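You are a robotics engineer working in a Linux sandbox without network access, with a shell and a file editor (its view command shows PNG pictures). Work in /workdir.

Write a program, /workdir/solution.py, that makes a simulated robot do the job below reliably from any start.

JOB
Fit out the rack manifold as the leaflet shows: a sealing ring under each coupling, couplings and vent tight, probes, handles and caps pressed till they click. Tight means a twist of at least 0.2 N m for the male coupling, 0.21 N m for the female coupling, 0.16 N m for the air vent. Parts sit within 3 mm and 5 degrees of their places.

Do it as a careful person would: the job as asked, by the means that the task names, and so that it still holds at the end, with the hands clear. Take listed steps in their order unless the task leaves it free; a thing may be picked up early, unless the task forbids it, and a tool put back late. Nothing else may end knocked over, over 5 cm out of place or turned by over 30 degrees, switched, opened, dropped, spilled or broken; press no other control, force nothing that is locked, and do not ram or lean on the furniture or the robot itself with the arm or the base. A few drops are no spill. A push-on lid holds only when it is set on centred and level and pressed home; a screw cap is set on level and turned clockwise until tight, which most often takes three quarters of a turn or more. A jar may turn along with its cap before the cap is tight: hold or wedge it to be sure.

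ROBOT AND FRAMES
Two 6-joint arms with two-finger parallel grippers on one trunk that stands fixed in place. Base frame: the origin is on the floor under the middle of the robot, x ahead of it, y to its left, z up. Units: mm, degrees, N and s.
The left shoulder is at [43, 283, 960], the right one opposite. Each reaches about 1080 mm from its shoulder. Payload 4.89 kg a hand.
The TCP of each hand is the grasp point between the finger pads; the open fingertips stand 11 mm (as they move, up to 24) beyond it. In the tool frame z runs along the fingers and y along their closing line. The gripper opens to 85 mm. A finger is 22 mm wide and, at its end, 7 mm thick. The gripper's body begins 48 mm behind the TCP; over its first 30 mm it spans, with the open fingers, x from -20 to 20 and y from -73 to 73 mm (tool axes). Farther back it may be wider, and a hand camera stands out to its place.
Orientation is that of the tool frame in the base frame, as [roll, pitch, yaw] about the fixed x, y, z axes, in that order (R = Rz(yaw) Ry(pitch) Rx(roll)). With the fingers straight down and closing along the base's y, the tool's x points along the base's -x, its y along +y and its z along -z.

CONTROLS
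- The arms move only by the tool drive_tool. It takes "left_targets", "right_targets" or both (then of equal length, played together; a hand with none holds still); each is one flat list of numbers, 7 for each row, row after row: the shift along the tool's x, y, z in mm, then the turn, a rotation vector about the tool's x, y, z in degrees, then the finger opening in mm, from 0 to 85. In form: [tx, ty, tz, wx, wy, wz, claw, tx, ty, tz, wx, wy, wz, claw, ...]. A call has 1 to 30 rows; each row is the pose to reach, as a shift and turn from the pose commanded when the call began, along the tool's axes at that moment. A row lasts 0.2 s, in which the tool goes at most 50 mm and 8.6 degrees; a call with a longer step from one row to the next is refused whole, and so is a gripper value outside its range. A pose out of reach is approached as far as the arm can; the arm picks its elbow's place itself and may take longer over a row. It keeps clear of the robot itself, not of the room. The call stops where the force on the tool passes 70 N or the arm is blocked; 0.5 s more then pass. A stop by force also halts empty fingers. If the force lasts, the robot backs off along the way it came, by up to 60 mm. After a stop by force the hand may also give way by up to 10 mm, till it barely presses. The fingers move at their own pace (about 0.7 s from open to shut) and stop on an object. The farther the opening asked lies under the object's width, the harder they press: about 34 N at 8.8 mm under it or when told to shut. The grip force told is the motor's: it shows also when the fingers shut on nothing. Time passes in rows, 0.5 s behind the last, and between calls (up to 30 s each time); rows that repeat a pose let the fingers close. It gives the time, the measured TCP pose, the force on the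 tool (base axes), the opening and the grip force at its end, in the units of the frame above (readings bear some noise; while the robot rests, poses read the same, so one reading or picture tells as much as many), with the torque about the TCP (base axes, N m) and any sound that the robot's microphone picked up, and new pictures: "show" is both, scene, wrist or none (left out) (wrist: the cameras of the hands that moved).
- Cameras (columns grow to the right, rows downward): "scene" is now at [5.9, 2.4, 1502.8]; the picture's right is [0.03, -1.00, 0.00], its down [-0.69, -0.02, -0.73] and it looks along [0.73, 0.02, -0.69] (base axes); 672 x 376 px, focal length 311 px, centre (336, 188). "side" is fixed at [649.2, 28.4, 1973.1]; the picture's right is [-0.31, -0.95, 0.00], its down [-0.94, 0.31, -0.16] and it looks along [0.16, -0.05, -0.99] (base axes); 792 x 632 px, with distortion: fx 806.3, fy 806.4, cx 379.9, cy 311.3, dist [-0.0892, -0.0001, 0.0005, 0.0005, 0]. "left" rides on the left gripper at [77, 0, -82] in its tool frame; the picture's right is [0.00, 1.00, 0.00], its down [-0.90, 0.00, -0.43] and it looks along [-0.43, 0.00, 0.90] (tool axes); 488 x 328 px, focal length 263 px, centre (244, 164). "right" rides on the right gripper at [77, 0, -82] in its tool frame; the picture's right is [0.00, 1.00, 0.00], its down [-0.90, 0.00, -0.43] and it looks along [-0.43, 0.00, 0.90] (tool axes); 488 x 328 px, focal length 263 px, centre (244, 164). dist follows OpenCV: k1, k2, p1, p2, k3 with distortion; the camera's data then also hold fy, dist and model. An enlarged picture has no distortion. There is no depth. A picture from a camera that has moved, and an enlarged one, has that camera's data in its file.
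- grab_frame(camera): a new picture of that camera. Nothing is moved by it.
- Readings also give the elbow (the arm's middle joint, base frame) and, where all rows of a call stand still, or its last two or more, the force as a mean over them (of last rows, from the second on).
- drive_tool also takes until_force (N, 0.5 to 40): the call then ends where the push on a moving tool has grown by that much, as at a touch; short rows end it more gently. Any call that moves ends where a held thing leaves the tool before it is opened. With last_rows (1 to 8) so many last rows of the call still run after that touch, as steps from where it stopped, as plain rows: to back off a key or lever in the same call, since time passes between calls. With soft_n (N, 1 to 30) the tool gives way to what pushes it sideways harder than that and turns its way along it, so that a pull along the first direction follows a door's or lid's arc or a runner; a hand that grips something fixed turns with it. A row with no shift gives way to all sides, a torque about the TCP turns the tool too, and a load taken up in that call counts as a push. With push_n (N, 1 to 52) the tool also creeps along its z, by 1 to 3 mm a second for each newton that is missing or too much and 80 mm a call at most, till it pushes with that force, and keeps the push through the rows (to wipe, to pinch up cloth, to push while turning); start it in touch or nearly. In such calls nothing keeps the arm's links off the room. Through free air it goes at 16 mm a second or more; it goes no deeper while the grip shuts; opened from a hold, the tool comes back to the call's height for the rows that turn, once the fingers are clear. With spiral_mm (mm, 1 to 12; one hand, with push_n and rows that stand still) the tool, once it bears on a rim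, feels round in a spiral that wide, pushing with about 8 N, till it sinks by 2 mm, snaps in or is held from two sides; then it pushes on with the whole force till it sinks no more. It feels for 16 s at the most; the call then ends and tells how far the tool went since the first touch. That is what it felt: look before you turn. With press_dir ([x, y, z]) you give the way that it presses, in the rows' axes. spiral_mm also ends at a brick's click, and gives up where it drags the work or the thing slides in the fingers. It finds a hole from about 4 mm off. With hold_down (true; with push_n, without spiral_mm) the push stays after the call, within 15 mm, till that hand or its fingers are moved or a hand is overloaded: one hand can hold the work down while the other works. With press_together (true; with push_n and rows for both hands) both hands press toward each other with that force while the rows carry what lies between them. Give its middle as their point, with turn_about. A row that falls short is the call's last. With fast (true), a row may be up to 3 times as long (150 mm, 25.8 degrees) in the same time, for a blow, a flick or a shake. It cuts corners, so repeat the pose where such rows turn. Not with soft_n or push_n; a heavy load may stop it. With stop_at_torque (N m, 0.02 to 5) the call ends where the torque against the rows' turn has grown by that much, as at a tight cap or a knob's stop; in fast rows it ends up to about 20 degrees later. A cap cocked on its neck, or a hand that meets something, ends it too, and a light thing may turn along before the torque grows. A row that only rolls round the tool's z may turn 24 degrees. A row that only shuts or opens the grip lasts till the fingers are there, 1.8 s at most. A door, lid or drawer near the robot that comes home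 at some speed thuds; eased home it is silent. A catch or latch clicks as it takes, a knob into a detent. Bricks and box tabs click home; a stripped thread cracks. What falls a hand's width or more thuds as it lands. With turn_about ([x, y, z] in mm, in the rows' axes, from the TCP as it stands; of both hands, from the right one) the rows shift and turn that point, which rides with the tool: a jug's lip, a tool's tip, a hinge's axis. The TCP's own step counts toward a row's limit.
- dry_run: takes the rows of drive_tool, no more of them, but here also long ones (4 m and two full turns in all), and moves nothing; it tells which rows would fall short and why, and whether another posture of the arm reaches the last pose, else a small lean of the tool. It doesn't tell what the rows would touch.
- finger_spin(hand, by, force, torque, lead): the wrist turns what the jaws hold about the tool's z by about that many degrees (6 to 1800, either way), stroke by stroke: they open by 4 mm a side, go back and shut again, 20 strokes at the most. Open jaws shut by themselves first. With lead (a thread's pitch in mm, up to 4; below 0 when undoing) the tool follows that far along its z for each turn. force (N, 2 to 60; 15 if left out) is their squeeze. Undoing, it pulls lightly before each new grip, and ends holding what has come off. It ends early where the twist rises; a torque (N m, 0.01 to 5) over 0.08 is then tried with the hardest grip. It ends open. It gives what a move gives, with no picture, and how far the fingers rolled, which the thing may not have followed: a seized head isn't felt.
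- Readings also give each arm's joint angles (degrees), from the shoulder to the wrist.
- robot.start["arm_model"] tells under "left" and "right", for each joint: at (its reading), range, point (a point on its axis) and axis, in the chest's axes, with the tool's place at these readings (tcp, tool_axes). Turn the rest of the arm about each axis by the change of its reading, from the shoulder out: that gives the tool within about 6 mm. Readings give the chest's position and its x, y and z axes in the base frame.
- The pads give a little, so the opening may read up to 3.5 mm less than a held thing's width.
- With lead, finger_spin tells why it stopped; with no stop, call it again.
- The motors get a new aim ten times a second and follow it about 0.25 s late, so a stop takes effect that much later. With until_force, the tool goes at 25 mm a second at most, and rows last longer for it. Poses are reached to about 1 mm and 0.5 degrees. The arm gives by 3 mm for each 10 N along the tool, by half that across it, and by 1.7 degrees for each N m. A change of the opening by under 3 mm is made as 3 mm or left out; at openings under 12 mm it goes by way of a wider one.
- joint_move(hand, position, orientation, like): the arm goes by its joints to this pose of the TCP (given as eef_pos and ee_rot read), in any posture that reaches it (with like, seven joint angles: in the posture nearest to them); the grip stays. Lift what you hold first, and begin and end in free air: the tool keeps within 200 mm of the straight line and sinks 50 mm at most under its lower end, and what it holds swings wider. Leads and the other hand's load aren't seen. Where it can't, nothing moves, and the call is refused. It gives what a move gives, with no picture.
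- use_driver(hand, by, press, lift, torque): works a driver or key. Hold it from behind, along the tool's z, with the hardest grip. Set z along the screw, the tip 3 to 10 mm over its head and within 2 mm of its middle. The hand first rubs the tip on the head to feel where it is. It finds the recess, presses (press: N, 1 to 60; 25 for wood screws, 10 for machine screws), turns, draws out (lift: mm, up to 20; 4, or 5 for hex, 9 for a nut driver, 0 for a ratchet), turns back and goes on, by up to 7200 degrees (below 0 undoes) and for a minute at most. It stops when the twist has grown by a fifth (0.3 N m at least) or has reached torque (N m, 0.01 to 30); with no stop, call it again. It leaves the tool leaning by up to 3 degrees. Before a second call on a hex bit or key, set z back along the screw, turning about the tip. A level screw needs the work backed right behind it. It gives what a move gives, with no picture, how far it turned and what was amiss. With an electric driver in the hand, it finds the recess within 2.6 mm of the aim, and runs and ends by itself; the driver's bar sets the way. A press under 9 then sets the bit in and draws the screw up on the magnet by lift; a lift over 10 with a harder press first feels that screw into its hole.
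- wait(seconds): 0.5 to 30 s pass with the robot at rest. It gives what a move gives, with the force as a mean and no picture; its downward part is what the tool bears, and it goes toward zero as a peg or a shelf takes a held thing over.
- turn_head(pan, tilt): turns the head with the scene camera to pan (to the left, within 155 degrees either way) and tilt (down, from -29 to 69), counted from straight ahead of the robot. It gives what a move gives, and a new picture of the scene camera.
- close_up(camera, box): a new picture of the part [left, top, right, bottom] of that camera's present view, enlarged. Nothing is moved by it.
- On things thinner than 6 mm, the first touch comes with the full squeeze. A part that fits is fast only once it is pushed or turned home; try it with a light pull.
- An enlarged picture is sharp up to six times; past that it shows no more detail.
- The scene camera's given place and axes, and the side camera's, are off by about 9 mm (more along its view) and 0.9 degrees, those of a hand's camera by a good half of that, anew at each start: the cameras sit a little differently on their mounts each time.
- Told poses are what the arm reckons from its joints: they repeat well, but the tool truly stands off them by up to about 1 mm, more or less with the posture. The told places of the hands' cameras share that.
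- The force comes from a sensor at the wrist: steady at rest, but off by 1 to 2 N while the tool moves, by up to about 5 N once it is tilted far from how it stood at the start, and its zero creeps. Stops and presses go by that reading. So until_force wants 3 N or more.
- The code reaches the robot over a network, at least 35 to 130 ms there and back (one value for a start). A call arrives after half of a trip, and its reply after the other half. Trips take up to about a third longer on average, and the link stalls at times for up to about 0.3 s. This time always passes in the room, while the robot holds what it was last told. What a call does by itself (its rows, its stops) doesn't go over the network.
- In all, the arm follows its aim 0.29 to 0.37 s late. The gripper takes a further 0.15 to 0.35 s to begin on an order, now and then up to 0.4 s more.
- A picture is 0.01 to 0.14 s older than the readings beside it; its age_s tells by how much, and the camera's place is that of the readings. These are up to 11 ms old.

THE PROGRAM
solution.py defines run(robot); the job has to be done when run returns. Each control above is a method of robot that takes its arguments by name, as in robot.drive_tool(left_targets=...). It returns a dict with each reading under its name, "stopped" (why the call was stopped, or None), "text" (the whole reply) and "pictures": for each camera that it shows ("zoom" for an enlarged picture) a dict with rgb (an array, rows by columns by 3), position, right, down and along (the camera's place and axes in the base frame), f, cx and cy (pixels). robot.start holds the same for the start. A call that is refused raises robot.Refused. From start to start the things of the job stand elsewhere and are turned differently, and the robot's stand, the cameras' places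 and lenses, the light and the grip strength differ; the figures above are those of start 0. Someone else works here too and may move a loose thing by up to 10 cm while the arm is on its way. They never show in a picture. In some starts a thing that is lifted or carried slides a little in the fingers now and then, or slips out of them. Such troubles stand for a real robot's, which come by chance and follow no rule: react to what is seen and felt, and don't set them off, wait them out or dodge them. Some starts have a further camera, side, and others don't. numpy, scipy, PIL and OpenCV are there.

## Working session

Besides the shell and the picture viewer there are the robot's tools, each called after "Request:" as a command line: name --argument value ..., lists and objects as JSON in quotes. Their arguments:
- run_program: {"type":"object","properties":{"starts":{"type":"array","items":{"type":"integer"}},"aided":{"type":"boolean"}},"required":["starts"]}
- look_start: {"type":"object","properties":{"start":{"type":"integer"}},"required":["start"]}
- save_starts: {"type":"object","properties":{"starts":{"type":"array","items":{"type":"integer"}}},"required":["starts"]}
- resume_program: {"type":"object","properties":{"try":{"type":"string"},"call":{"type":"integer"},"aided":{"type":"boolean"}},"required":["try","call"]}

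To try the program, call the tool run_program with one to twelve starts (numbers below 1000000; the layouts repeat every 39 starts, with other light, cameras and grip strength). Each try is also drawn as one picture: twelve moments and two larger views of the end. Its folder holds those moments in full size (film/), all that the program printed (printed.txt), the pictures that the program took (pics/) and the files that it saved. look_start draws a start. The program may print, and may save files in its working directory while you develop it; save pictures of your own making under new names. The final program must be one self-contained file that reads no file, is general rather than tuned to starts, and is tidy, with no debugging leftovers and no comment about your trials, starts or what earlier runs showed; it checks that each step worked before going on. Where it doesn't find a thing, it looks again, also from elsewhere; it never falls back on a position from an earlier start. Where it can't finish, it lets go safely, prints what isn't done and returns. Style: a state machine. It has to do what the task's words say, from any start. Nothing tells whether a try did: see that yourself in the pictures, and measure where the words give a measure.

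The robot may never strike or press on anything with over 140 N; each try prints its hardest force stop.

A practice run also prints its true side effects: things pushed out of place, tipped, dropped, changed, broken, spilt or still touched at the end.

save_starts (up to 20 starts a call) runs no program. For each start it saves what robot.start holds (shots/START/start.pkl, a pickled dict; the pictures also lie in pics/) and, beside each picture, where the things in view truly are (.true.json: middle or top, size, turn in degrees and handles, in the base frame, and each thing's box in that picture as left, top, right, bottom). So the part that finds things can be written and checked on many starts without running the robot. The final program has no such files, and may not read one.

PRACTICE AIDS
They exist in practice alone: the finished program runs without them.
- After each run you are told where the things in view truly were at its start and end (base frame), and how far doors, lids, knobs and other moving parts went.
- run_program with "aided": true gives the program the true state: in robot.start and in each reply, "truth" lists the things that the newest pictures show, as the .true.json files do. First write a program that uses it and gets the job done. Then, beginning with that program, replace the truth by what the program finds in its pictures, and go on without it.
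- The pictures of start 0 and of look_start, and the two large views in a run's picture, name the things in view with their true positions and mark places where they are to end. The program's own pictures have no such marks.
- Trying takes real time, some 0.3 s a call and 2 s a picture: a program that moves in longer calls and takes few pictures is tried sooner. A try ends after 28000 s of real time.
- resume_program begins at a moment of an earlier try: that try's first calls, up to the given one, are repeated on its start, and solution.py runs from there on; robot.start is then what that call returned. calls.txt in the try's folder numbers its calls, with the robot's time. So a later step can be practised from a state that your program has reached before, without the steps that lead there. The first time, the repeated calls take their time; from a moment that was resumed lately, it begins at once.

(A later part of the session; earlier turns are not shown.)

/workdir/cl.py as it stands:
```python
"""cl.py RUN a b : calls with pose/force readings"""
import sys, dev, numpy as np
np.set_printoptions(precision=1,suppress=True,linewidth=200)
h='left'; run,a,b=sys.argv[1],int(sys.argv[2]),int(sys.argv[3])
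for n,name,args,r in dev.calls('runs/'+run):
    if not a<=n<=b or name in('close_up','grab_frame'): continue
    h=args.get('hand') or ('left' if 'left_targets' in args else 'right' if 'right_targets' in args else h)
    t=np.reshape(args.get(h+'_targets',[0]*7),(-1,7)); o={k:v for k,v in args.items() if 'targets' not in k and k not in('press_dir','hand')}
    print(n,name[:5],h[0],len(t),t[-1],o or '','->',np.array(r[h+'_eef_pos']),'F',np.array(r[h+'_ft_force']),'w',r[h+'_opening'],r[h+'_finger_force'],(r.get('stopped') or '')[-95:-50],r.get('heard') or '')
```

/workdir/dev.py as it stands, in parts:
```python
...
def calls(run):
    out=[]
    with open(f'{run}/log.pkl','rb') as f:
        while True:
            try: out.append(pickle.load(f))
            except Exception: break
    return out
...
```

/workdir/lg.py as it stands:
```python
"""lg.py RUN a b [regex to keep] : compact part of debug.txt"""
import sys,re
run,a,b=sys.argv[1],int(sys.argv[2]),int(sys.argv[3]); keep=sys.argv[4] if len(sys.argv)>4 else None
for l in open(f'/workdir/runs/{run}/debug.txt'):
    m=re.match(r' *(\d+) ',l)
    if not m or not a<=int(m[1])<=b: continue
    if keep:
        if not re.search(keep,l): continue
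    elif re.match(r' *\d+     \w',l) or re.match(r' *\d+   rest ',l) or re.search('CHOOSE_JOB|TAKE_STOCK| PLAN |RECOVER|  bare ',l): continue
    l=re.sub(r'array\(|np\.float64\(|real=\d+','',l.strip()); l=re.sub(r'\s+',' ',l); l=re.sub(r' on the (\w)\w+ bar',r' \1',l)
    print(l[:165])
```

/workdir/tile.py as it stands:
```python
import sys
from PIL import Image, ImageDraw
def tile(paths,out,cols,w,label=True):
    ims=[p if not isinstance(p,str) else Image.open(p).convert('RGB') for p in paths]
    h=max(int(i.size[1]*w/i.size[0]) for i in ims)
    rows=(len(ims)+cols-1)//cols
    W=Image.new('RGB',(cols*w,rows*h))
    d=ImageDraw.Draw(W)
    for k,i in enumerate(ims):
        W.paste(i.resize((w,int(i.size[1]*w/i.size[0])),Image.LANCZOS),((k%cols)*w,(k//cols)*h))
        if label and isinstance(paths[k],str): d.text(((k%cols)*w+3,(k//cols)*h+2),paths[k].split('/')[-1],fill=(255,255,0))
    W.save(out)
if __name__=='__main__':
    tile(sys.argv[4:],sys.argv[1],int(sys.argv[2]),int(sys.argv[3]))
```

Request:
run_program --starts '[4,5,6,7,10,12,14,15,17,18,19,20]'

```text
start 4: the program ran to its end; ended at 2388 s after 1390 calls; force stops 0; side effects: none; picture: runs/023_start4/film.png
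truly, at the start (base frame, mm): rack manifold middle [724.0, 126.0, 777.0], turned 173.0 degrees; small sealing ring middle [807.0, 342.0, 761.0], turned -79.0 degrees; large sealing ring middle [797.0, 396.0, 761.0], turned -79.0 degrees; small sealing ring middle [868.0, 353.0, 761.0], turned -79.0 degrees; large sealing ring middle [858.0, 407.0, 761.0], turned -79.0 degrees; male coupling middle [806.0, -44.0, 752.0], turned 64.0 degrees; small dust cap middle [912.0, -165.0, 760.0], turned 139.0 degrees; female coupling middle [815.0, -101.0, 764.0], turned 11.0 degrees; large dust cap middle [691.0, -129.0, 747.0], turned -123.0 degrees; temperature probe middle [693.0, 382.0, 749.0], turned 100.0 degrees; valve handle middle [703.0, 438.0, 747.0], turned -99.0 degrees; male coupling middle [985.0, -110.0, 752.0], turned -169.0 degrees; small dust cap middle [884.0, -17.0, 750.0], turned 65.0 degrees; female coupling middle [934.0, -255.0, 764.0], turned -27.0 degrees; large dust cap middle [968.0, 63.0, 747.0], turned -147.0 degrees; temperature probe middle [986.0, 370.0, 749.0], turned 141.0 degrees
truly, at the end (base frame, mm): rack manifold middle [724.0, 126.0, 777.0], turned 173.0 degrees; small sealing ring middle [746.0, 81.0, 806.0], turned -55.0 degrees; large sealing ring middle [682.0, 88.0, 806.0], turned -53.0 degrees; small sealing ring middle [756.0, 164.0, 806.0], turned -129.0 degrees; large sealing ring middle [692.0, 172.0, 806.0], turned -147.0 degrees; male coupling middle [756.0, 165.0, 825.0], turned -32.0 degrees; small dust cap middle [756.0, 165.0, 848.0], turned 174.0 degrees; female coupling middle [692.0, 172.0, 827.0], turned 38.0 degrees; large dust cap middle [692.0, 172.0, 855.0], turned -56.0 degrees; temperature probe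 middle [632.0, 94.0, 822.0], turned -94.0 degrees; valve handle middle [833.0, 156.0, 812.0], turned -7.0 degrees; male coupling middle [747.0, 81.0, 825.0], turned -84.0 degrees; small dust cap middle [747.0, 81.0, 848.0], turned 127.0 degrees; female coupling middle [682.0, 89.0, 827.0], turned -149.0 degrees; large dust cap middle [682.0, 89.0, 855.0], turned -30.0 degrees; temperature probe middle [642.0, 178.0, 822.0], turned -147.0 degrees
left: [] setbacks 2

start 5: the program ran to its end; ended at 2254 s after 1255 calls; force stops 1, the hardest at 94 N; side effects: none; picture: runs/023_start5/film.png
truly, at the start (base frame, mm): rack manifold middle [790.0, -33.0, 777.0], turned -90.0 degrees; small sealing ring middle [700.0, 193.0, 761.0], turned -77.0 degrees; large sealing ring middle [688.0, 247.0, 761.0], turned -77.0 degrees; small sealing ring middle [760.0, 207.0, 761.0], turned -77.0 degrees; large sealing ring middle [748.0, 261.0, 761.0], turned -77.0 degrees; male coupling middle [668.0, -81.0, 752.0], turned -4.0 degrees; small dust cap middle [662.0, -212.0, 750.0], turned 44.0 degrees; female coupling middle [925.0, -398.0, 754.0], turned 110.0 degrees; large dust cap middle [802.0, -461.0, 747.0], turned 11.0 degrees; temperature probe middle [986.0, -135.0, 749.0], turned -166.0 degrees; valve handle middle [784.0, 147.0, 747.0], turned -178.0 degrees; male coupling middle [706.0, -257.0, 762.0], turned -111.0 degrees; small dust cap middle [595.0, -306.0, 750.0], turned 43.0 degrees; female coupling middle [850.0, -257.0, 764.0], turned 143.0 degrees; large dust cap middle [914.0, -169.0, 747.0], turned -136.0 degrees; temperature probe middle [960.0, 105.0, 749.0], turned -103.0 degrees
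truly, at the end (base frame, mm): rack manifold middle [790.0, -33.0, 777.0], turned -90.0 degrees; small sealing ring middle [748.0, -5.0, 806.0], turned -62.0 degrees; large sealing ring middle [748.0, -70.0, 806.0], turned -147.0 degrees; small sealing ring middle [832.0, -5.0, 806.0], turned -39.0 degrees; large sealing ring middle [833.0, -70.0, 806.0], turned 122.0 degrees; male coupling middle [748.0, -5.0, 825.0], turned 44.0 degrees; small dust cap middle [748.0, -5.0, 848.0], turned 95.0 degrees; female coupling middle [748.0, -70.0, 827.0], turned 98.0 degrees; large dust cap middle [748.0, -70.0, 855.0], turned 45.0 degrees; temperature probe middle [832.0, -120.0, 822.0], turned 178.0 degrees; valve handle middle [748.0, 72.0, 812.0], turned -90.0 degrees; male coupling middle [832.0, -5.0, 825.0], turned -11.0 degrees; small dust cap middle [832.0, -5.0, 848.0], turned 135.0 degrees; female coupling middle [832.0, -70.0, 827.0], turned 122.0 degrees; large dust cap middle [832.0, -70.0, 855.0], turned -122.0 degrees; temperature probe middle [748.0, -120.0, 822.0], turned 159.0 degrees
left: [] setbacks 3

start 6: the program ran to its end; ended at 2308 s after 1298 calls; force stops 0; side effects: none; picture: runs/023_start6/film.png
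truly, at the start (base frame, mm): rack manifold middle [813.0, 44.0, 777.0], turned -22.0 degrees; small sealing ring middle [775.0, 312.0, 761.0], turned -96.0 degrees; large sealing ring middle [781.0, 366.0, 761.0], turned -96.0 degrees; small sealing ring middle [837.0, 305.0, 761.0], turned -96.0 degrees; large sealing ring middle [842.0, 360.0, 761.0], turned -96.0 degrees; male coupling middle [929.0, -142.0, 762.0], turned 125.0 degrees; small dust cap middle [874.0, -127.0, 750.0], turned 10.0 degrees; female coupling middle [824.0, -107.0, 755.0], turned 60.0 degrees; large dust cap middle [590.0, -249.0, 747.0], turned 99.0 degrees; temperature probe middle [783.0, 212.0, 749.0], turned -117.0 degrees; valve handle middle [829.0, 462.0, 747.0], turned 177.0 degrees; male coupling middle [789.0, -293.0, 762.0], turned -51.0 degrees; small dust cap middle [807.0, -359.0, 750.0], turned 84.0 degrees; female coupling middle [981.0, -307.0, 754.0], turned -21.0 degrees; large dust cap middle [700.0, -292.0, 747.0], turned -100.0 degrees; temperature probe middle [688.0, 314.0, 749.0], turned 71.0 degrees
truly, at the end (base frame, mm): rack manifold middle [710.0, 50.0, 777.0], turned -21.0 degrees; small sealing ring middle [699.0, 99.0, 806.0], turned -85.0 degrees; large sealing ring middle [760.0, 76.0, 806.0], turned -166.0 degrees; small sealing ring middle [669.0, 21.0, 806.0], turned -88.0 degrees; large sealing ring middle [729.0, -3.0, 806.0], turned -136.0 degrees; male coupling middle [669.0, 21.0, 825.0], turned -31.0 degrees; small dust cap middle [669.0, 21.0, 848.0], turned 67.0 degrees; female coupling middle [729.0, -3.0, 827.0], turned -167.0 degrees; large dust cap middle [729.0, -3.0, 855.0], turned 166.0 degrees; temperature probe middle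 [806.0, 58.0, 822.0], turned 65.0 degrees; valve handle middle [597.0, 49.0, 812.0], turned -21.0 degrees; male coupling middle [699.0, 99.0, 825.0], turned 20.0 degrees; small dust cap middle [699.0, 99.0, 848.0], turned -158.0 degrees; female coupling middle [760.0, 76.0, 827.0], turned -24.0 degrees; large dust cap middle [760.0, 76.0, 855.0], turned -15.0 degrees; temperature probe middle [776.0, -21.0, 822.0], turned -113.0 degrees
left: [] setbacks 2

start 7: the program ran to its end; ended at 2204 s after 1274 calls; force stops 1, the hardest at 70 N; side effects: none; picture: runs/023_start7/film.png
truly, at the start (base frame, mm): rack manifold middle [790.0, 67.0, 777.0], turned -90.0 degrees; small sealing ring middle [756.0, 300.0, 761.0], turned -84.0 degrees; large sealing ring middle [751.0, 355.0, 761.0], turned -84.0 degrees; small sealing ring middle [818.0, 306.0, 761.0], turned -84.0 degrees; large sealing ring middle [812.0, 361.0, 761.0], turned -84.0 degrees; male coupling middle [672.0, 112.0, 752.0], turned 109.0 degrees; small dust cap middle [915.0, 210.0, 750.0], turned -6.0 degrees; female coupling middle [648.0, -333.0, 754.0], turned 139.0 degrees; large dust cap middle [795.0, -301.0, 757.0], turned 93.0 degrees; temperature probe middle [885.0, 266.0, 749.0], turned -84.0 degrees; valve handle middle [923.0, 391.0, 747.0], turned -78.0 degrees; male coupling middle [762.0, -352.0, 752.0], turned -152.0 degrees; small dust cap middle [652.0, -265.0, 750.0], turned -180.0 degrees; female coupling middle [682.0, -163.0, 754.0], turned -151.0 degrees; large dust cap middle [1040.0, -142.0, 747.0], turned 72.0 degrees; temperature probe middle [680.0, 369.0, 749.0], turned 72.0 degrees
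truly, at the end (base frame, mm): rack manifold middle [790.0, 67.0, 777.0], turned -90.0 degrees; small sealing ring middle [748.0, 95.0, 806.0], turned -71.0 degrees; large sealing ring middle [747.0, 30.0, 806.0], turned -86.0 degrees; small sealing ring middle [832.0, 94.0, 806.0], turned -92.0 degrees; large sealing ring middle [832.0, 30.0, 806.0], turned -161.0 degrees; male coupling middle [748.0, 95.0, 825.0], turned -92.0 degrees; small dust cap middle [748.0, 95.0, 848.0], turned 16.0 degrees; female coupling middle [748.0, 30.0, 827.0], turned 110.0 degrees; large dust cap middle [748.0, 30.0, 855.0], turned 66.0 degrees; temperature probe middle [832.0, -20.0, 822.0], turned 136.0 degrees; valve handle middle [748.0, 172.0, 812.0], turned -90.0 degrees; male coupling middle [832.0, 95.0, 825.0], turned -16.0 degrees; small dust cap middle [832.0, 95.0, 848.0], turned 139.0 degrees; female coupling middle [832.0, 30.0, 827.0], turned 125.0 degrees; large dust cap middle [832.0, 30.0, 855.0], turned 119.0 degrees; temperature probe middle [748.0, -20.0, 822.0], turned -168.0 degrees
left: [] setbacks 0

start 10: the program ran to its end; ended at 2190 s after 1290 calls; force stops 0; side effects: none; picture: runs/023_start10/film.png
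truly, at the start (base frame, mm): rack manifold middle [662.0, 91.0, 777.0], turned 18.0 degrees; small sealing ring middle [738.0, 295.0, 761.0], turned -90.0 degrees; large sealing ring middle [738.0, 350.0, 761.0], turned -90.0 degrees; small sealing ring middle [800.0, 295.0, 761.0], turned -90.0 degrees; large sealing ring middle [800.0, 350.0, 761.0], turned -90.0 degrees; male coupling middle [687.0, -54.0, 754.0], turned 87.0 degrees; small dust cap middle [849.0, -153.0, 760.0], turned 28.0 degrees; female coupling middle [931.0, -203.0, 754.0], turned -109.0 degrees; large dust cap middle [754.0, -183.0, 757.0], turned -130.0 degrees; temperature probe middle [684.0, 479.0, 749.0], turned -58.0 degrees; valve handle middle [934.0, 327.0, 747.0], turned 10.0 degrees; male coupling middle [655.0, -144.0, 752.0], turned -175.0 degrees; small dust cap middle [669.0, -107.0, 750.0], turned -16.0 degrees; female coupling middle [932.0, -322.0, 754.0], turned -131.0 degrees; large dust cap middle [618.0, -252.0, 747.0], turned -73.0 degrees; temperature probe middle [957.0, 372.0, 749.0], turned 74.0 degrees
truly, at the end (base frame, mm): rack manifold middle [663.0, 91.0, 777.0], turned 18.0 degrees; small sealing ring middle [623.0, 123.0, 806.0], turned -140.0 degrees; large sealing ring middle [685.0, 143.0, 806.0], turned -75.0 degrees; small sealing ring middle [649.0, 42.0, 806.0], turned -142.0 degrees; large sealing ring middle [711.0, 63.0, 806.0], turned -61.0 degrees; male coupling middle [649.0, 43.0, 825.0], turned -31.0 degrees; small dust cap middle [649.0, 43.0, 848.0], turned 7.0 degrees; female coupling middle [711.0, 63.0, 827.0], turned 31.0 degrees; large dust cap middle [711.0, 63.0, 855.0], turned -71.0 degrees; temperature probe middle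 [758.0, 78.0, 822.0], turned -43.0 degrees; valve handle middle [576.0, 19.0, 812.0], turned 18.0 degrees; male coupling middle [623.0, 123.0, 825.0], turned 1.0 degrees; small dust cap middle [623.0, 123.0, 848.0], turned 35.0 degrees; female coupling middle [685.0, 143.0, 827.0], turned -94.0 degrees; large dust cap middle [685.0, 143.0, 855.0], turned -102.0 degrees; temperature probe middle [733.0, 158.0, 822.0], turned 113.0 degrees
left: [] setbacks 2

start 12: the program ran to its end; ended at 2499 s after 1394 calls; force stops 0; side effects: none; picture: runs/023_start12/film.png
truly, at the start (base frame, mm): rack manifold middle [774.0, 32.0, 777.0], turned 169.0 degrees; small sealing ring middle [670.0, 323.0, 761.0], turned -84.0 degrees; large sealing ring middle [664.0, 378.0, 761.0], turned -84.0 degrees; small sealing ring middle [731.0, 329.0, 761.0], turned -84.0 degrees; large sealing ring middle [726.0, 384.0, 761.0], turned -84.0 degrees; male coupling middle [676.0, -219.0, 752.0], turned -79.0 degrees; small dust cap middle [982.0, -309.0, 750.0], turned -22.0 degrees; female coupling middle [688.0, -143.0, 754.0], turned 99.0 degrees; large dust cap middle [732.0, -275.0, 757.0], turned 83.0 degrees; temperature probe middle [861.0, 217.0, 749.0], turned 107.0 degrees; valve handle middle [940.0, 194.0, 747.0], turned -142.0 degrees; male coupling middle [802.0, -338.0, 752.0], turned -177.0 degrees; small dust cap middle [551.0, -346.0, 750.0], turned -140.0 degrees; female coupling middle [673.0, -271.0, 754.0], turned -41.0 degrees; large dust cap middle [967.0, -259.0, 747.0], turned -168.0 degrees; temperature probe middle [677.0, 264.0, 749.0], turned -114.0 degrees
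truly, at the end (base frame, mm): rack manifold middle [752.0, 30.0, 777.0], turned 169.0 degrees; small sealing ring middle [787.0, 66.0, 806.0], turned -60.0 degrees; large sealing ring middle [708.0, -4.0, 806.0], turned -175.0 degrees; small sealing ring middle [771.0, -16.0, 806.0], turned -72.0 degrees; large sealing ring middle [723.0, 79.0, 806.0], turned -158.0 degrees; male coupling middle [787.0, 66.0, 825.0], turned -2.0 degrees; small dust cap middle [787.0, 66.0, 848.0], turned -16.0 degrees; female coupling middle [724.0, 79.0, 827.0], turned -56.0 degrees; large dust cap middle [724.0, 79.0, 855.0], turned 143.0 degrees; temperature probe middle [675.0, 88.0, 822.0], turned 161.0 degrees; valve handle middle [863.0, 52.0, 812.0], turned -12.0 degrees; male coupling middle [771.0, -16.0, 825.0], turned -92.0 degrees; small dust cap middle [771.0, -16.0, 848.0], turned -53.0 degrees; female coupling middle [708.0, -4.0, 827.0], turned -74.0 degrees; large dust cap middle [708.0, -4.0, 855.0], turned -168.0 degrees; temperature probe middle [659.0, 6.0, 822.0], turned -93.0 degrees
left: ['red handle on the return bar'] setbacks 13

start 14: the program ran to its end; ended at 3022 s after 1824 calls; force stops 0; side effects: none; picture: runs/023_start14/film.png
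truly, at the start (base frame, mm): rack manifold middle [791.0, 123.0, 777.0], turned 1.0 degrees; small sealing ring middle [708.0, 290.0, 761.0], turned -82.0 degrees; large sealing ring middle [701.0, 344.0, 761.0], turned -82.0 degrees; small sealing ring middle [769.0, 298.0, 761.0], turned -82.0 degrees; large sealing ring middle [762.0, 353.0, 761.0], turned -82.0 degrees; male coupling middle [710.0, -14.0, 752.0], turned 130.0 degrees; small dust cap middle [812.0, -121.0, 750.0], turned -141.0 degrees; female coupling middle [692.0, -174.0, 754.0], turned 32.0 degrees; large dust cap middle [788.0, -230.0, 757.0], turned 44.0 degrees; temperature probe middle [812.0, 258.0, 749.0], turned 102.0 degrees; valve handle middle [970.0, 352.0, 747.0], turned -80.0 degrees; male coupling middle [908.0, -90.0, 752.0], turned -20.0 degrees; small dust cap middle [1027.0, -17.0, 750.0], turned 65.0 degrees; female coupling middle [1018.0, -224.0, 754.0], turned -7.0 degrees; large dust cap middle [634.0, -302.0, 747.0], turned -11.0 degrees; temperature probe middle [643.0, 444.0, 749.0], turned -98.0 degrees
truly, at the end (base frame, mm): rack manifold middle [767.0, 139.0, 777.0], turned 1.0 degrees; small sealing ring middle [739.0, 181.0, 806.0], turned -72.0 degrees; large sealing ring middle [805.0, 97.0, 806.0], turned -59.0 degrees; small sealing ring middle [740.0, 97.0, 806.0], turned -72.0 degrees; large sealing ring middle [804.0, 181.0, 806.0], turned -74.0 degrees; male coupling middle [740.0, 97.0, 825.0], turned -3.0 degrees; small dust cap middle [740.0, 97.0, 848.0], turned -104.0 degrees; female coupling middle [805.0, 97.0, 827.0], turned -12.0 degrees; large dust cap middle [805.0, 97.0, 855.0], turned 104.0 degrees; temperature probe middle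 [855.0, 98.0, 822.0], turned 164.0 degrees; valve handle middle [663.0, 96.0, 812.0], turned 1.0 degrees; male coupling middle [739.0, 181.0, 825.0], turned 60.0 degrees; small dust cap middle [739.0, 181.0, 848.0], turned -11.0 degrees; female coupling middle [804.0, 181.0, 827.0], turned 137.0 degrees; large dust cap middle [804.0, 181.0, 855.0], turned 12.0 degrees; temperature probe middle [854.0, 182.0, 822.0], turned 87.0 degrees
left: [] setbacks 14

start 15: the program ran to its end; ended at 2223 s after 1286 calls; force stops 1, the hardest at 70 N; side effects: none; picture: runs/023_start15/film.png
truly, at the start (base frame, mm): rack manifold middle [790.0, 67.0, 777.0], turned -90.0 degrees; small sealing ring middle [689.0, 309.0, 761.0], turned -98.0 degrees; large sealing ring middle [696.0, 364.0, 761.0], turned -98.0 degrees; small sealing ring middle [750.0, 301.0, 761.0], turned -98.0 degrees; large sealing ring middle [758.0, 355.0, 761.0], turned -98.0 degrees; male coupling middle [925.0, -187.0, 752.0], turned -102.0 degrees; small dust cap middle [946.0, 19.0, 750.0], turned 97.0 degrees; female coupling middle [765.0, -243.0, 764.0], turned 150.0 degrees; large dust cap middle [779.0, -329.0, 754.0], turned 71.0 degrees; temperature probe middle [664.0, 106.0, 749.0], turned 1.0 degrees; valve handle middle [948.0, 343.0, 747.0], turned -51.0 degrees; male coupling middle [855.0, -171.0, 762.0], turned -50.0 degrees; small dust cap middle [776.0, -279.0, 760.0], turned 165.0 degrees; female coupling middle [682.0, -320.0, 756.0], turned 124.0 degrees; large dust cap middle [623.0, -138.0, 747.0], turned -116.0 degrees; temperature probe middle [900.0, 238.0, 749.0], turned 131.0 degrees
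truly, at the end (base frame, mm): rack manifold middle [790.0, 67.0, 777.0], turned -90.0 degrees; small sealing ring middle [748.0, 95.0, 806.0], turned -80.0 degrees; small sealing ring middle [832.0, 95.0, 806.0], turned -150.0 degrees; large sealing ring middle [832.0, 30.0, 806.0], turned -75.0 degrees; male coupling middle [748.0, 95.0, 825.0], turned 128.0 degrees; small dust cap middle [748.0, 95.0, 848.0], turned 147.0 degrees; female coupling middle [748.0, 30.0, 827.0], turned 39.0 degrees; large dust cap middle [748.0, 30.0, 855.0], turned -156.0 degrees; temperature probe middle [748.0, -20.0, 822.0], turned -175.0 degrees; valve handle middle [749.0, 172.0, 812.0], turned -90.0 degrees; male coupling middle [832.0, 95.0, 825.0], turned 155.0 degrees; small dust cap middle [832.0, 95.0, 848.0], turned 100.0 degrees; female coupling middle [832.0, 30.0, 827.0], turned 50.0 degrees; large dust cap middle [832.0, 30.0, 855.0], turned -84.0 degrees; temperature probe middle [832.0, -20.0, 822.0], turned -132.0 degrees; valve handle middle [833.0, 172.0, 812.0], turned 90.0 degrees
left: [] setbacks 3

start 17: the program ran to its end; ended at 2460 s after 1379 calls; force stops 0; side effects: none; picture: runs/023_start17/film.png
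truly, at the start (base frame, mm): rack manifold middle [710.0, 43.0, 777.0], turned 1.0 degrees; small sealing ring middle [737.0, 286.0, 761.0], turned -92.0 degrees; large sealing ring middle [739.0, 341.0, 761.0], turned -92.0 degrees; small sealing ring middle [799.0, 284.0, 761.0], turned -92.0 degrees; large sealing ring middle [801.0, 339.0, 761.0], turned -92.0 degrees; male coupling middle [905.0, -351.0, 752.0], turned -22.0 degrees; small dust cap middle [801.0, -362.0, 750.0], turned -109.0 degrees; female coupling middle [668.0, -98.0, 754.0], turned -118.0 degrees; large dust cap middle [708.0, -243.0, 757.0], turned -114.0 degrees; temperature probe middle [660.0, 293.0, 749.0], turned 134.0 degrees; valve handle middle [921.0, 292.0, 747.0], turned -77.0 degrees; male coupling middle [932.0, -167.0, 752.0], turned -166.0 degrees; small dust cap middle [649.0, -296.0, 750.0], turned -20.0 degrees; female coupling middle [913.0, -240.0, 759.0], turned 18.0 degrees; large dust cap middle [723.0, -328.0, 754.0], turned 18.0 degrees; temperature probe middle [955.0, 78.0, 749.0], turned -65.0 degrees
truly, at the end (base frame, mm): rack manifold middle [709.0, 44.0, 777.0], turned 1.0 degrees; small sealing ring middle [680.0, 85.0, 806.0], turned -76.0 degrees; large sealing ring middle [746.0, 87.0, 806.0], turned -73.0 degrees; small sealing ring middle [682.0, 1.0, 806.0], turned -156.0 degrees; large sealing ring middle [747.0, 3.0, 806.0], turned -157.0 degrees; male coupling middle [682.0, 1.0, 825.0], turned -3.0 degrees; small dust cap middle [682.0, 1.0, 848.0], turned -20.0 degrees; female coupling middle [747.0, 3.0, 827.0], turned -79.0 degrees; large dust cap middle [747.0, 3.0, 855.0], turned -87.0 degrees; temperature probe middle [795.0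, 88.0, 822.0], turned 87.0 degrees; valve handle middle [605.0, 0.0, 812.0], turned 0.0 degrees; male coupling middle [680.0, 85.0, 825.0], turned -20.0 degrees; small dust cap middle [680.0, 85.0, 848.0], turned 67.0 degrees; female coupling middle [745.0, 87.0, 827.0], turned -1.0 degrees; large dust cap middle [745.0, 87.0, 855.0], turned 91.0 degrees; temperature probe middle [797.0, 4.0, 822.0], turned -59.0 degrees
left: [] setbacks 4

start 18: the program ran to its end; ended at 2429 s after 1323 calls; force stops 0; side effects: none; picture: runs/023_start18/film.png
truly, at the start (base frame, mm): rack manifold middle [706.0, 76.0, 777.0], turned -153.0 degrees; small sealing ring middle [737.0, 373.0, 761.0], turned -99.0 degrees; large sealing ring middle [746.0, 427.0, 761.0], turned -99.0 degrees; small sealing ring middle [799.0, 363.0, 761.0], turned -99.0 degrees; large sealing ring middle [807.0, 417.0, 761.0], turned -99.0 degrees; male coupling middle [873.0, -119.0, 762.0], turned 103.0 degrees; small dust cap middle [944.0, -72.0, 750.0], turned 86.0 degrees; female coupling middle [933.0, 80.0, 754.0], turned -95.0 degrees; large dust cap middle [756.0, -300.0, 747.0], turned -1.0 degrees; temperature probe middle [634.0, 344.0, 749.0], turned 39.0 degrees; valve handle middle [648.0, 271.0, 747.0], turned -40.0 degrees; male coupling middle [925.0, 27.0, 752.0], turned -147.0 degrees; small dust cap middle [929.0, -170.0, 750.0], turned 30.0 degrees; female coupling middle [936.0, -296.0, 754.0], turned 139.0 degrees; large dust cap middle [864.0, -269.0, 757.0], turned 17.0 degrees; temperature probe middle [845.0, 343.0, 759.0], turned 128.0 degrees
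truly, at the end (base frame, mm): rack manifold middle [705.0, 75.0, 777.0], turned -153.0 degrees; small sealing ring middle [711.0, 125.0, 806.0], turned -159.0 degrees; large sealing ring middle [691.0, 21.0, 806.0], turned 166.0 degrees; small sealing ring middle [749.0, 51.0, 806.0], turned -70.0 degrees; large sealing ring middle [652.0, 95.0, 806.0], turned 169.0 degrees; male coupling middle [710.0, 125.0, 825.0], turned 59.0 degrees; small dust cap middle [710.0, 125.0, 848.0], turned 81.0 degrees; female coupling middle [653.0, 95.0, 827.0], turned -139.0 degrees; large dust cap middle [653.0, 95.0, 855.0], turned 93.0 degrees; temperature probe middle [647.0, -2.0, 822.0], turned 81.0 degrees; valve handle middle [779.0, 161.0, 812.0], turned 27.0 degrees; male coupling middle [749.0, 51.0, 825.0], turned 46.0 degrees; small dust cap middle [749.0, 51.0, 848.0], turned 84.0 degrees; female coupling middle [691.0, 21.0, 827.0], turned 87.0 degrees; large dust cap middle [691.0, 21.0, 855.0], turned 91.0 degrees; temperature probe middle [608.0, 72.0, 822.0], turned -173.0 degrees
left: [] setbacks 0

start 19: the program ran to its end; ended at 2694 s after 1519 calls; force stops 1, the hardest at 70 N; side effects: none; picture: runs/023_start19/film.png
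truly, at the start (base frame, mm): rack manifold middle [779.0, -32.0, 777.0], turned -90.0 degrees; small sealing ring middle [743.0, 202.0, 761.0], turned -90.0 degrees; large sealing ring middle [743.0, 257.0, 761.0], turned -90.0 degrees; small sealing ring middle [805.0, 202.0, 761.0], turned -90.0 degrees; large sealing ring middle [805.0, 257.0, 761.0], turned -90.0 degrees; male coupling middle [916.0, -383.0, 752.0], turned -12.0 degrees; small dust cap middle [626.0, -50.0, 750.0], turned 44.0 degrees; female coupling middle [665.0, -213.0, 755.0], turned 81.0 degrees; large dust cap middle [594.0, -334.0, 747.0], turned 84.0 degrees; temperature probe middle [884.0, 342.0, 759.0], turned 98.0 degrees; valve handle middle [667.0, 337.0, 747.0], turned 142.0 degrees; male coupling middle [825.0, -255.0, 762.0], turned 7.0 degrees; small dust cap middle [578.0, -388.0, 750.0], turned -24.0 degrees; female coupling middle [804.0, -433.0, 754.0], turned 88.0 degrees; large dust cap middle [917.0, -168.0, 747.0], turned -26.0 degrees; temperature probe middle [898.0, 258.0, 759.0], turned 0.0 degrees
truly, at the end (base frame, mm): rack manifold middle [776.0, -34.0, 777.0], turned -91.0 degrees; small sealing ring middle [734.0, -5.0, 806.0], turned -78.0 degrees; large sealing ring middle [733.0, -70.0, 806.0], turned -167.0 degrees; small sealing ring middle [818.0, -6.0, 806.0], turned -133.0 degrees; large sealing ring middle [817.0, -72.0, 806.0], turned -68.0 degrees; male coupling middle [734.0, -5.0, 825.0], turned 50.0 degrees; small dust cap middle [734.0, -5.0, 848.0], turned 63.0 degrees; female coupling middle [733.0, -70.0, 827.0], turned -5.0 degrees; large dust cap middle [733.0, -70.0, 855.0], turned 61.0 degrees; temperature probe middle [732.0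, -120.0, 822.0], turned 180.0 degrees; valve handle middle [736.0, 72.0, 812.0], turned 89.0 degrees; male coupling middle [818.0, -7.0, 825.0], turned -11.0 degrees; small dust cap middle [818.0, -7.0, 848.0], turned 76.0 degrees; female coupling middle [817.0, -72.0, 827.0], turned 172.0 degrees; large dust cap middle [817.0, -72.0, 855.0], turned -18.0 degrees; temperature probe middle [816.0, -122.0, 822.0], turned -173.0 degrees
left: [] setbacks 6

start 20: the program ran to its end; ended at 2470 s after 1403 calls; force stops 1, the hardest at 70 N; side effects: none; picture: runs/023_start20/film.png
truly, at the start (base frame, mm): rack manifold middle [790.0, -83.0, 777.0], turned -90.0 degrees; small sealing ring middle [754.0, 157.0, 761.0], turned -95.0 degrees; large sealing ring middle [758.0, 211.0, 761.0], turned -95.0 degrees; small sealing ring middle [816.0, 151.0, 761.0], turned -95.0 degrees; large sealing ring middle [820.0, 206.0, 761.0], turned -95.0 degrees; male coupling middle [690.0, -502.0, 752.0], turned -33.0 degrees; small dust cap middle [670.0, -222.0, 750.0], turned -92.0 degrees; female coupling middle [909.0, -223.0, 754.0], turned 47.0 degrees; large dust cap middle [891.0, -500.0, 747.0], turned 171.0 degrees; temperature probe middle [650.0, -9.0, 749.0], turned 120.0 degrees; valve handle middle [944.0, 285.0, 747.0], turned 153.0 degrees; male coupling middle [988.0, -198.0, 752.0], turned -66.0 degrees; small dust cap middle [972.0, -326.0, 750.0], turned -50.0 degrees; female coupling middle [654.0, -436.0, 754.0], turned -125.0 degrees; large dust cap middle [923.0, -382.0, 747.0], turned -51.0 degrees; temperature probe middle [924.0, 173.0, 751.0], turned -35.0 degrees
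truly, at the end (base frame, mm): rack manifold middle [790.0, -84.0, 777.0], turned -90.0 degrees; small sealing ring middle [832.0, -56.0, 806.0], turned -143.0 degrees; large sealing ring middle [748.0, -122.0, 806.0], turned -20.0 degrees; small sealing ring middle [748.0, -57.0, 806.0], turned -111.0 degrees; large sealing ring middle [832.0, -121.0, 806.0], turned 159.0 degrees; male coupling middle [748.0, -56.0, 825.0], turned -20.0 degrees; small dust cap middle [748.0, -56.0, 848.0], turned -47.0 degrees; female coupling middle [748.0, -121.0, 827.0], turned 75.0 degrees; large dust cap middle [748.0, -121.0, 855.0], turned -116.0 degrees; temperature probe middle [832.0, -171.0, 822.0], turned -174.0 degrees; valve handle middle [748.0, 21.0, 812.0], turned 90.0 degrees; male coupling middle [832.0, -56.0, 825.0], turned 17.0 degrees; small dust cap middle [832.0, -56.0, 848.0], turned -165.0 degrees; female coupling middle [832.0, -121.0, 827.0], turned -35.0 degrees; large dust cap middle [832.0, -121.0, 855.0], turned 9.0 degrees; temperature probe middle [748.0, -171.0, 822.0], turned 174.0 degrees
left: [] setbacks 3
```

```bash
cd /workdir
cat > sb.sh <<'EOF'
#!/bin/bash
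# compact setback list of a run
for d in $(ls -d runs/$1_start* | sort -V); do grep -h "SETBACK" $d/debug.txt | sed -E 's/ on the (r|s)[a-z]* bar/ \1/g; s/SETBACK //; s/the (left|right) arm was stopped: stopped in row [0-9]+ \((left|right) hand\): //; s/; the commanded.*//; s/ +/ /g' | awk -v d=${d##*start} '{n=$1; $1=""; k=$0; if(k in c){c[k]=c[k]","n}else{c[k]=n; o[++m]=k}} END{for(i=1;i<=m;i++) print d": "c[o[i]] o[i]}' | cut -c1-175; done
EOF
chmod +x sb.sh; ./sb.sh 023
```

```text
4: 350 FIT orange large ring r | the fingers did not close on the orange large ring
4: 866 MOVE_PART white probe s | the white probe is not where it was
5: 363 FIT orange large ring r | the held thing left the tool
5: 392 FIT orange large ring r | the fingers did not close on the orange large ring
5: 820 PRESS white probe r | the white probe r has not clicked
6: 603 MOVE_PART red female coupling r | the held thing left the tool
6: 931 MOVE_PART red handle r | the fingers did not close on the red handle
10: 399 MOVE_PART red male coupling r | the held thing left the tool
10: 559 MOVE_PART red female coupling r | the fingers did not close on the red female coupling
12: 833 MOVE_PART red handle r | the held thing left the tool
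12: 849,855,904,910,916,965,971,977,1026,1032,1038 PLAN red handle r | there is no way to get at the red handle
12: 1097 MOVE_PART blue handle s | the held thing left the tool
14: 484 MOVE_PART blue male coupling s | the held thing left the tool
14: 485 RECOVER blue male coupling s | the held thing left the tool
14: 677 MOVE_PART blue female coupling s | the blue female coupling is not where it was
14: 1165 FIT red small cap r | the held thing left the tool
14: 1195,1220 MOVE_PART red small cap r | the held thing left the tool
14: 1324,1330,1336,1385,1391,1397,1447,1453 PLAN red small cap r | there is no way to get at the red small cap
15: 294 PLAN green small ring s | there is no way to get at the green small ring
15: 311 FIT green small ring s | the fingers did not close on the green small ring
15: 711 MOVE_PART white probe r | the white probe is not where it was
17: 626 FIT red female coupling r | the red female coupling r does not go in
17: 1033,1041,1049 MOVE_PART blue handle s | the blue handle is not where it was
19: 753 FIT blue female coupling s | the blue female coupling s does not go in
19: 772 FIT blue female coupling s | the ring for the blue female coupling s is not in its seat
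19: 774 PLAN orange large ring s | there is no way to get at the orange large ring
19: 791,808,877 FIT orange large ring s | the fingers did not close on the orange large ring
20: 796 MOVE_PART brass air vent r | the held thing left the tool
20: 1107 MOVE_PART blue handle s | the held thing left the tool
20: 1132 FIT blue handle s | the held thing left the tool
```

```bash
cd /workdir && cat > fs.py <<'EOF'
from dev import *
import sys,glob
for d in sorted(glob.glob(f'runs/{sys.argv[1]}_start*')):
    for n,name,kw,r in calls(d):
        s=r.get('stopped') or ''
        if ('passed' in s or 'over' in s or 'blocked' in s or '70' in s) and 'grown' not in s and 'sank' not in s and 'twist' not in s: print(d[9:],n,name,{k:v for k,v in kw.items() if 'targets' not in k},s[:150])
EOF
python3 fs.py 023 | head -20; grep -h -i "force stop" runs/023_start5/printed.txt | head -3
```

```text
start15 849 drive_tool {'push_n': 35, 'press_dir': [-0.0030941274506585126, 0.0012443577852120195, 0.9999944389590482]} stopped in row 4 (left hand): the force on the tool passed its limit at 70 N (the readings are from after the stop); the commanded pose is now the mea
start19 900 drive_tool {'until_force': 3} stopped in row 5 (right hand): the force on the tool passed its limit at 70 N (the readings are from after the stop); the commanded pose is now the me
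start20 983 drive_tool {} stopped in row 1 (right hand): the force on the tool passed its limit at 70 N (the readings are from after the stop); the commanded pose is now the me
start5 835 drive_tool {'push_n': 52, 'press_dir': [-6.823282462723984e-07, -0.0005854846419672231, 0.9999998286036195]} stopped in row 6 (right hand): the force on the tool passed its limit at 94 N (the readings are from after the stop); the commanded pose is now the me
start7 834 drive_tool {'push_n': 45, 'press_dir': [-0.001398322200122202, 0.002074131131186691, 0.9999968713326436]} stopped in row 5 (left hand): the force on the tool passed its limit at 70 N (the readings are from after the stop); the commanded pose is now the mea
```

```bash
cd /workdir && echo 5; python3 lg.py 023_start5 795 850 'lowered|top|press|heard|SETBACK' | cut -c1-120; python3 cl.py 023_start5 833 837 | cut -c1-20,60-260; echo 7; python3 lg.py 023_start7 822 845 'top|press|heard' | cut -c1-120;  echo 15; python3 lg.py 023_start15 838 860 'top|press|heard' | cut -c1-120; echo 20;  python3 lg.py 023_start20 965 995 'lowered|top|press|heard|FIT|FEEL|PRESS|CHECK' | cut -c1-120; python3 cl.py 023_start20 980 984 | cut -c1-200; echo 19; python3 cl.py 023_start19 896 901 | cut -c1-200
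```

```text
5
800 lowered white probe r left 19.9 of 19.8 [-0.26 -0.38] F [0.7 0.5 0.6]
802 lowered white probe r left 19.6 of 19.8 [-0.66 -0.08] F [0.3 0.4 5.6]
803 lowered white probe r left 10.5 of 19.8 [-1.86 1.82] F [-1.1 0.6 -1.4] it sank and bears again, or i
809 top white probe r proud 11.0
811 press 15 z 882.0 [-2.6 -0.3 7.4]
813 press 25 z 881.9 [-3.4 -0.7 12.7]
815 press 35 z 881.8 [-4.2 -1.2 15.9]
817 press 45 z 881.7 [-5.3 -1.4 21.5]
819 press 52 z 881.5 [-6.1 -1.6 25.1]
820 SETBACK PRESS white probe r | the white probe r has not clicked
826 top white probe r proud 8.3
828 press 15 z 879.1 [-1.2 0.3 4.5]
830 press 25 z 878.9 [-2.5 0.2 11.8]
832 press 35 z 878.5 [-3.3 -0.3 16.9]
834 press 45 z 877.2 [-3.5 -0.8 18.6]
835 heard snap
835 press 52 z 873.0 [-2.1 -0.1 3.9]
840 top white probe r proud -0.2
833 drive r 6 [0. 0.3.8 -120.2  877.3] F [-9.3 -2.5 42.6] w 0.0 23.2  
834 drive r 1 [  0. -> [ 833.9 -120.2  877.4] F [-3.5 -0.8 18.6] w 0.0 23.0  
835 drive r 6 [0. 0.4.4 -120.9  873.2] F [-2.1 -0.1  3.9] w 0.0 25.5 imit at 94 N (the readings are from after the snap
836 drive r 2 [ 0. -0.9  878.2] F [-0.4  0.4  0. ] w 0.0 26.6  
837 drive r 4 [  0.2-> [ 834.3 -119.8  903.9] F [-0.5  0.6 -0.2] w 0.0 26.2  
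7
827 top white probe r proud 14.0
829 press 15 z 882.1 [ 0. -2. 7.7]
831 press 25 z 881.9 [-0.7 -1.8 12.1]
833 press 35 z 877.6 [-4.1 -2.8 15.2]
834 heard snap
834 press 45 z 873.0 [ 0.3 -0.5 2.6]
839 top white probe r proud -0.2
15
844 top white probe s proud 10.2
846 press 15 z 879.2 [-0.4 0.9 6.7]
848 press 25 z 877.8 [ 0.7 0.9 11.8]
849 heard snap
849 press 35 z 873.4 [ 0. -0.1 0.5]
855 top white probe s proud -0.1
20
966 lowered white probe s left 18.2 of 19.8 [0.26 0.63] F [0.9 0.6 0.8]
968 lowered white probe s left 13.9 of 19.8 [-0.14 0.43] F [0.8 3.8 1. ]
969 lowered white probe s left 6.3 of 19.8 [0.06 1.73] F [0.8 1.3 1.5] it sank and bears again, or i
972 FEEL_SEAT right white probe s t=1849 
975 top white probe s proud 6.4
975 PRESS right t=1860 
977 press 15 z 878.8 [-1. 0.6 6.5]
979 press 25 z 877.9 [-1.6 1.2 10.7]
981 press 35 z 877.6 [-1.2 0.8 14.5]
983 heard snap
983 press 45 z 873.1 [-2.5 1. 4.6]
984 CHECK_HOME right t=1872 
989 top white probe s proud -0.1
980 drive r 6 [0. 0. 0. 0. 0. 0. 0.] {'push_n': 35} -> [ 748.9 -171.9  877.7] F [-6.2 -0.1 35.9] w 0.0 26.2  
981 drive r 1 [  0.    0.  -10.5   0.    0.    0.    0. ]  -> [ 748.9 -172.   877.9] F [-1.2  0.8 14.5] w 0.0 29.1  
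982 drive r 6 [0. 0. 0. 0. 0. 0. 0.] {'push_n': 45} -> [ 748.8 -171.9  877.7] F [-8.5 -0.8 45.6] w 0.0 25.9  
983 drive r 1 [  0.    0.  -13.5   0.    0.    0.    0. ]  -> [ 748.7 -172.3  873.4] F [-2.5  1.   4.6] w 0.0 28.4 imit at 70 N (the readings are from after the snap
984 drive r 2 [ 0.  0. -6.  0.  0.  0.  0.]  -> [ 748.7 -172.3  878.3] F [-0.7  1.1 -0.8] w 0.0 28.6  
19
897 drive r 4 [-3.6  0.8 42.6 -0.1 -0.1  5.6 27. ]  -> [735.4 -71.9 848. ] F [-0.1  0.4  0.3] w 28.9 16.9  
899 drive r 2 [ 0.  -0.  14.4  0.   0.   0.  27. ]  -> [735.2 -71.9 833.8] F [0.2 0.4 1. ] w 28.9 17.4  
900 drive r 5 [ 0. -0.  5.  0.  0.  0. 27.] {'until_force': 3} -> [735.3 -71.8 831.6] F [0.1 0.7 1.4] w 28.9 0.2 imit at 70 N (the readings are from after the 
901 drive r 2 [ 0.   0.   0.   0.   0.   0.  33.9]  -> [735.2 -71.9 831.7] F [0.3 1.  0. ] w 33.7 0.0  
```

```bash
cd /workdir && python3 lg.py 023_start12 815 860 'handle|SETBACK' | cut -c1-170; echo; python3 lg.py 023_start14 1150 1500 'located|SETBACK|drag|moves|grip|set down' | cut -c1-150 | uniq -f1 | head -40
```

```text
817 LOCATE left red handle r t=1675 
823 rest red handle [-0.21 -0.08 0.42] lean 3.1 q 0.80 -> 0.80 False
823 located red handle ([597.34, 438.16, 747.47]), [-0.02, 1. , 0. ]), 0.8)
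825 pre-grasp red handle q 0.87 seen 1.00 moved 0.3 turn 1.2
829 grip red handle width 18.9 of 20 force 26.3 tilt 0 cost 2.5 patch on pad [ 0. 0. -4.5] miss [-0.04 -0.33 0.01]
832 in hand red handle q 0.69 near 0.76 far 0.76 shift 0.5 [ 0.66 -0.02 -0.14] axis [-0.01 -0. -0.14]
833 SETBACK MOVE_PART red handle r | the left arm was stopped: stopped in row 8 (left hand): the held thing left the tool; the commanded pose is now the measured one
843 identify [631.27 289.59 745.97] [('red large cap', 0.33), 0.77)), ('red small cap', 0.39), 0.55)), ('red handle', 0.82), 0.99))]
843 rest red handle [ 0.08 0. -0.22] lean 1.0 q 0.82 -> 0.81 True
843 red handle ([627.9, 287.5, 751.6]), [-0., -0., -1.]), 0.81)
843 blue handle ([940.1, 194.1, 747.5]), [-0.61, 0.79, -0. ]), 0.83)
843 LOCATE left red handle r t=1704 
849 rest red handle [0. 0.02 0.05] lean 0.2 q 0.80 -> 0.80 True
849 located red handle ([627.87, 287.63, 751.57]), [ 0., -0., -1.]), 0.8)
849 SETBACK PLAN red handle r | there is no way to get at the red handle
849 LOCATE left red handle r t=1709 
855 rest red handle [ 0.1 -0.03 -0.36] lean 1.9 q 0.74 -> 0.79 True
855 located red handle ([627.47, 287.25, 751.57]), [-0., -0., -1.]), 0.79)
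855 SETBACK PLAN red handle r | there is no way to get at the red handle

1161 grip red small cap width 20.9 of 21 force 32.6 tilt 0 cost 0.5 patch on pad [ 0. 0. -4.] miss [ 0.27 0.1 -0.55]
1165 SETBACK FIT red small cap r | the left arm was stopped: stopped in row 7 (left hand): the held thing left the tool; the commanded pose is now the
1183 located red small cap ([605.75, -58.4 , 750.62]), [ 0.7 , -0.71, -0. ]), 0.88)
1183 moves right 5.0 None
1191 grip red small cap width 20.9 of 21 force 31.5 tilt 30 cost 5.0 patch on pad [-2. -0. -1.5] miss [-0.04 -0.51 0.1 ]
1195 SETBACK MOVE_PART red small cap r | the right arm was stopped: stopped in row 7 (right hand): the held thing left the tool; the commanded pose is
1211 located red small cap ([559.28, -96.24, 750.59]), [-0.65, -0.76, 0. ]), 0.88)
1211 moves right 5.2 None
1216 grip red small cap width 20.9 of 21 force 32.7 tilt 30 cost 5.2 patch on pad [-2. -0. -1.5] miss [ 0.42 -0.04 0.26]
1220 SETBACK MOVE_PART red small cap r | the right arm was stopped: stopped in row 11 (right hand): the held thing left the tool; the commanded pose i
1275 located red small cap ([606.95, -10.94, 750.6 ]), [ 0.83, 0.56, -0. ]), 0.89)
1275 moves right None 0.7
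1283 grip red small cap width 20.9 of 21 force 38.6 tilt 0 cost 0.7 patch on pad [-0. 0. -7.5] miss [ 0.3 0.56 -0.61]
1290 set down red small cap True dz 0.2 F [ 0. -0.8 0.2] tilt 0 [539.74 -39.5 766.63]
1299 located red small cap ([541.9, -40.7, 750.6]), [-0.46, 0.89, -0. ]), 0.92)
1299 moves right 5.5 None
1308 grip red small cap width 20.9 of 21 force 38.1 tilt 30 cost 5.5 patch on pad [-2. -0. -1.5] miss [-0.54 -0.34 0.34]
1315 set down red small cap True dz 2.2 F [ 2.1 -1.7 1. ] tilt 57 [553.77 -49.8 763.6 ]
1324 located red small cap ([540.92, -40.38, 750.17]), [-0., -0., -1.]), 0.9)
1324 moves right None None
1324 moves left None None
1324 SETBACK PLAN red small cap r | there is no way to get at the red small cap
1330 located red small cap ([540.86, -40.14, 750.17]), [-0., -0., -1.]), 0.91)
1330 moves right None None
1330 moves left None None
1330 SETBACK PLAN red small cap r | there is no way to get at the red small cap
1336 located red small cap ([541.18, -40.01, 750.17]), [-0., -0., -1.]), 0.92)
1336 moves right None None
1336 moves left None None
1336 SETBACK PLAN red small cap r | there is no way to get at the red small cap
1385 located red small cap ([540.1 , -40.45, 750.17]), [-0., -0., -1.]), 0.91)
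1385 moves right None None
1385 moves left None None
1385 SETBACK PLAN red small cap r | there is no way to get at the red small cap
1391 located red small cap ([540.13, -40.5 , 750.17]), [-0., 0., -1.]), 0.91)
1391 moves right None None
1391 moves left None None
1391 SETBACK PLAN red small cap r | there is no way to get at the red small cap
1397 located red small cap ([540.29, -40.47, 750.17]), [-0., 0., -1.]), 0.91)
1397 moves right None None
```

```bash
cd /workdir && cat hv.py; python3 hv.py 023_start12 846 849
```

```text
"""hv.py RUN n n n...: pictures at these call numbers, with the in-hand model (yellow=fit) if kept"""
from dev import *
import sys
run='runs/'+sys.argv[1]; ns=[int(a) for a in sys.argv[2:]]
K={}
with open(run+'/keep.pkl','rb') as f:
    while True:
        try: k=pickle.load(f); K[k[1]]=k
        except Exception: break
C=calls(run); fs=sorted([f for f in glob.glob(run+'/pics/*.png') if not os.path.basename(f).startswith('000')],key=lambda f:int(os.path.basename(f).split('_')[0]))
pic={}; i=0
for n,name,kw,r in C:
    if name=='start': continue
    for c in r.get('pictures',{}):
        while i<len(fs) and not fs[i].endswith(f'_{c}.png'): i+=1
        if i<len(fs): pic[n]=fs[i]; i+=1
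ims=[]
for n in ns:
    m=max(k for k in pic if k<=n); im=np.array(Image.open(pic[m]).convert('RGB'))
    if m in K:
        tag,_,d,kind,col,before,T,A=K[m]; v=unpack(dict(d,rgb=im)); p=next(p for p in make_parts() if p.kind.name==kind)
        im=overlay(v,[(p.shape,before)])
    im=cv2.resize(im,(488,328)); cv2.putText(im,str(m),(4,18),0,0.6,(255,255,0),2); ims.append(im)
save(ims,'m1',min(len(ims),4))
```

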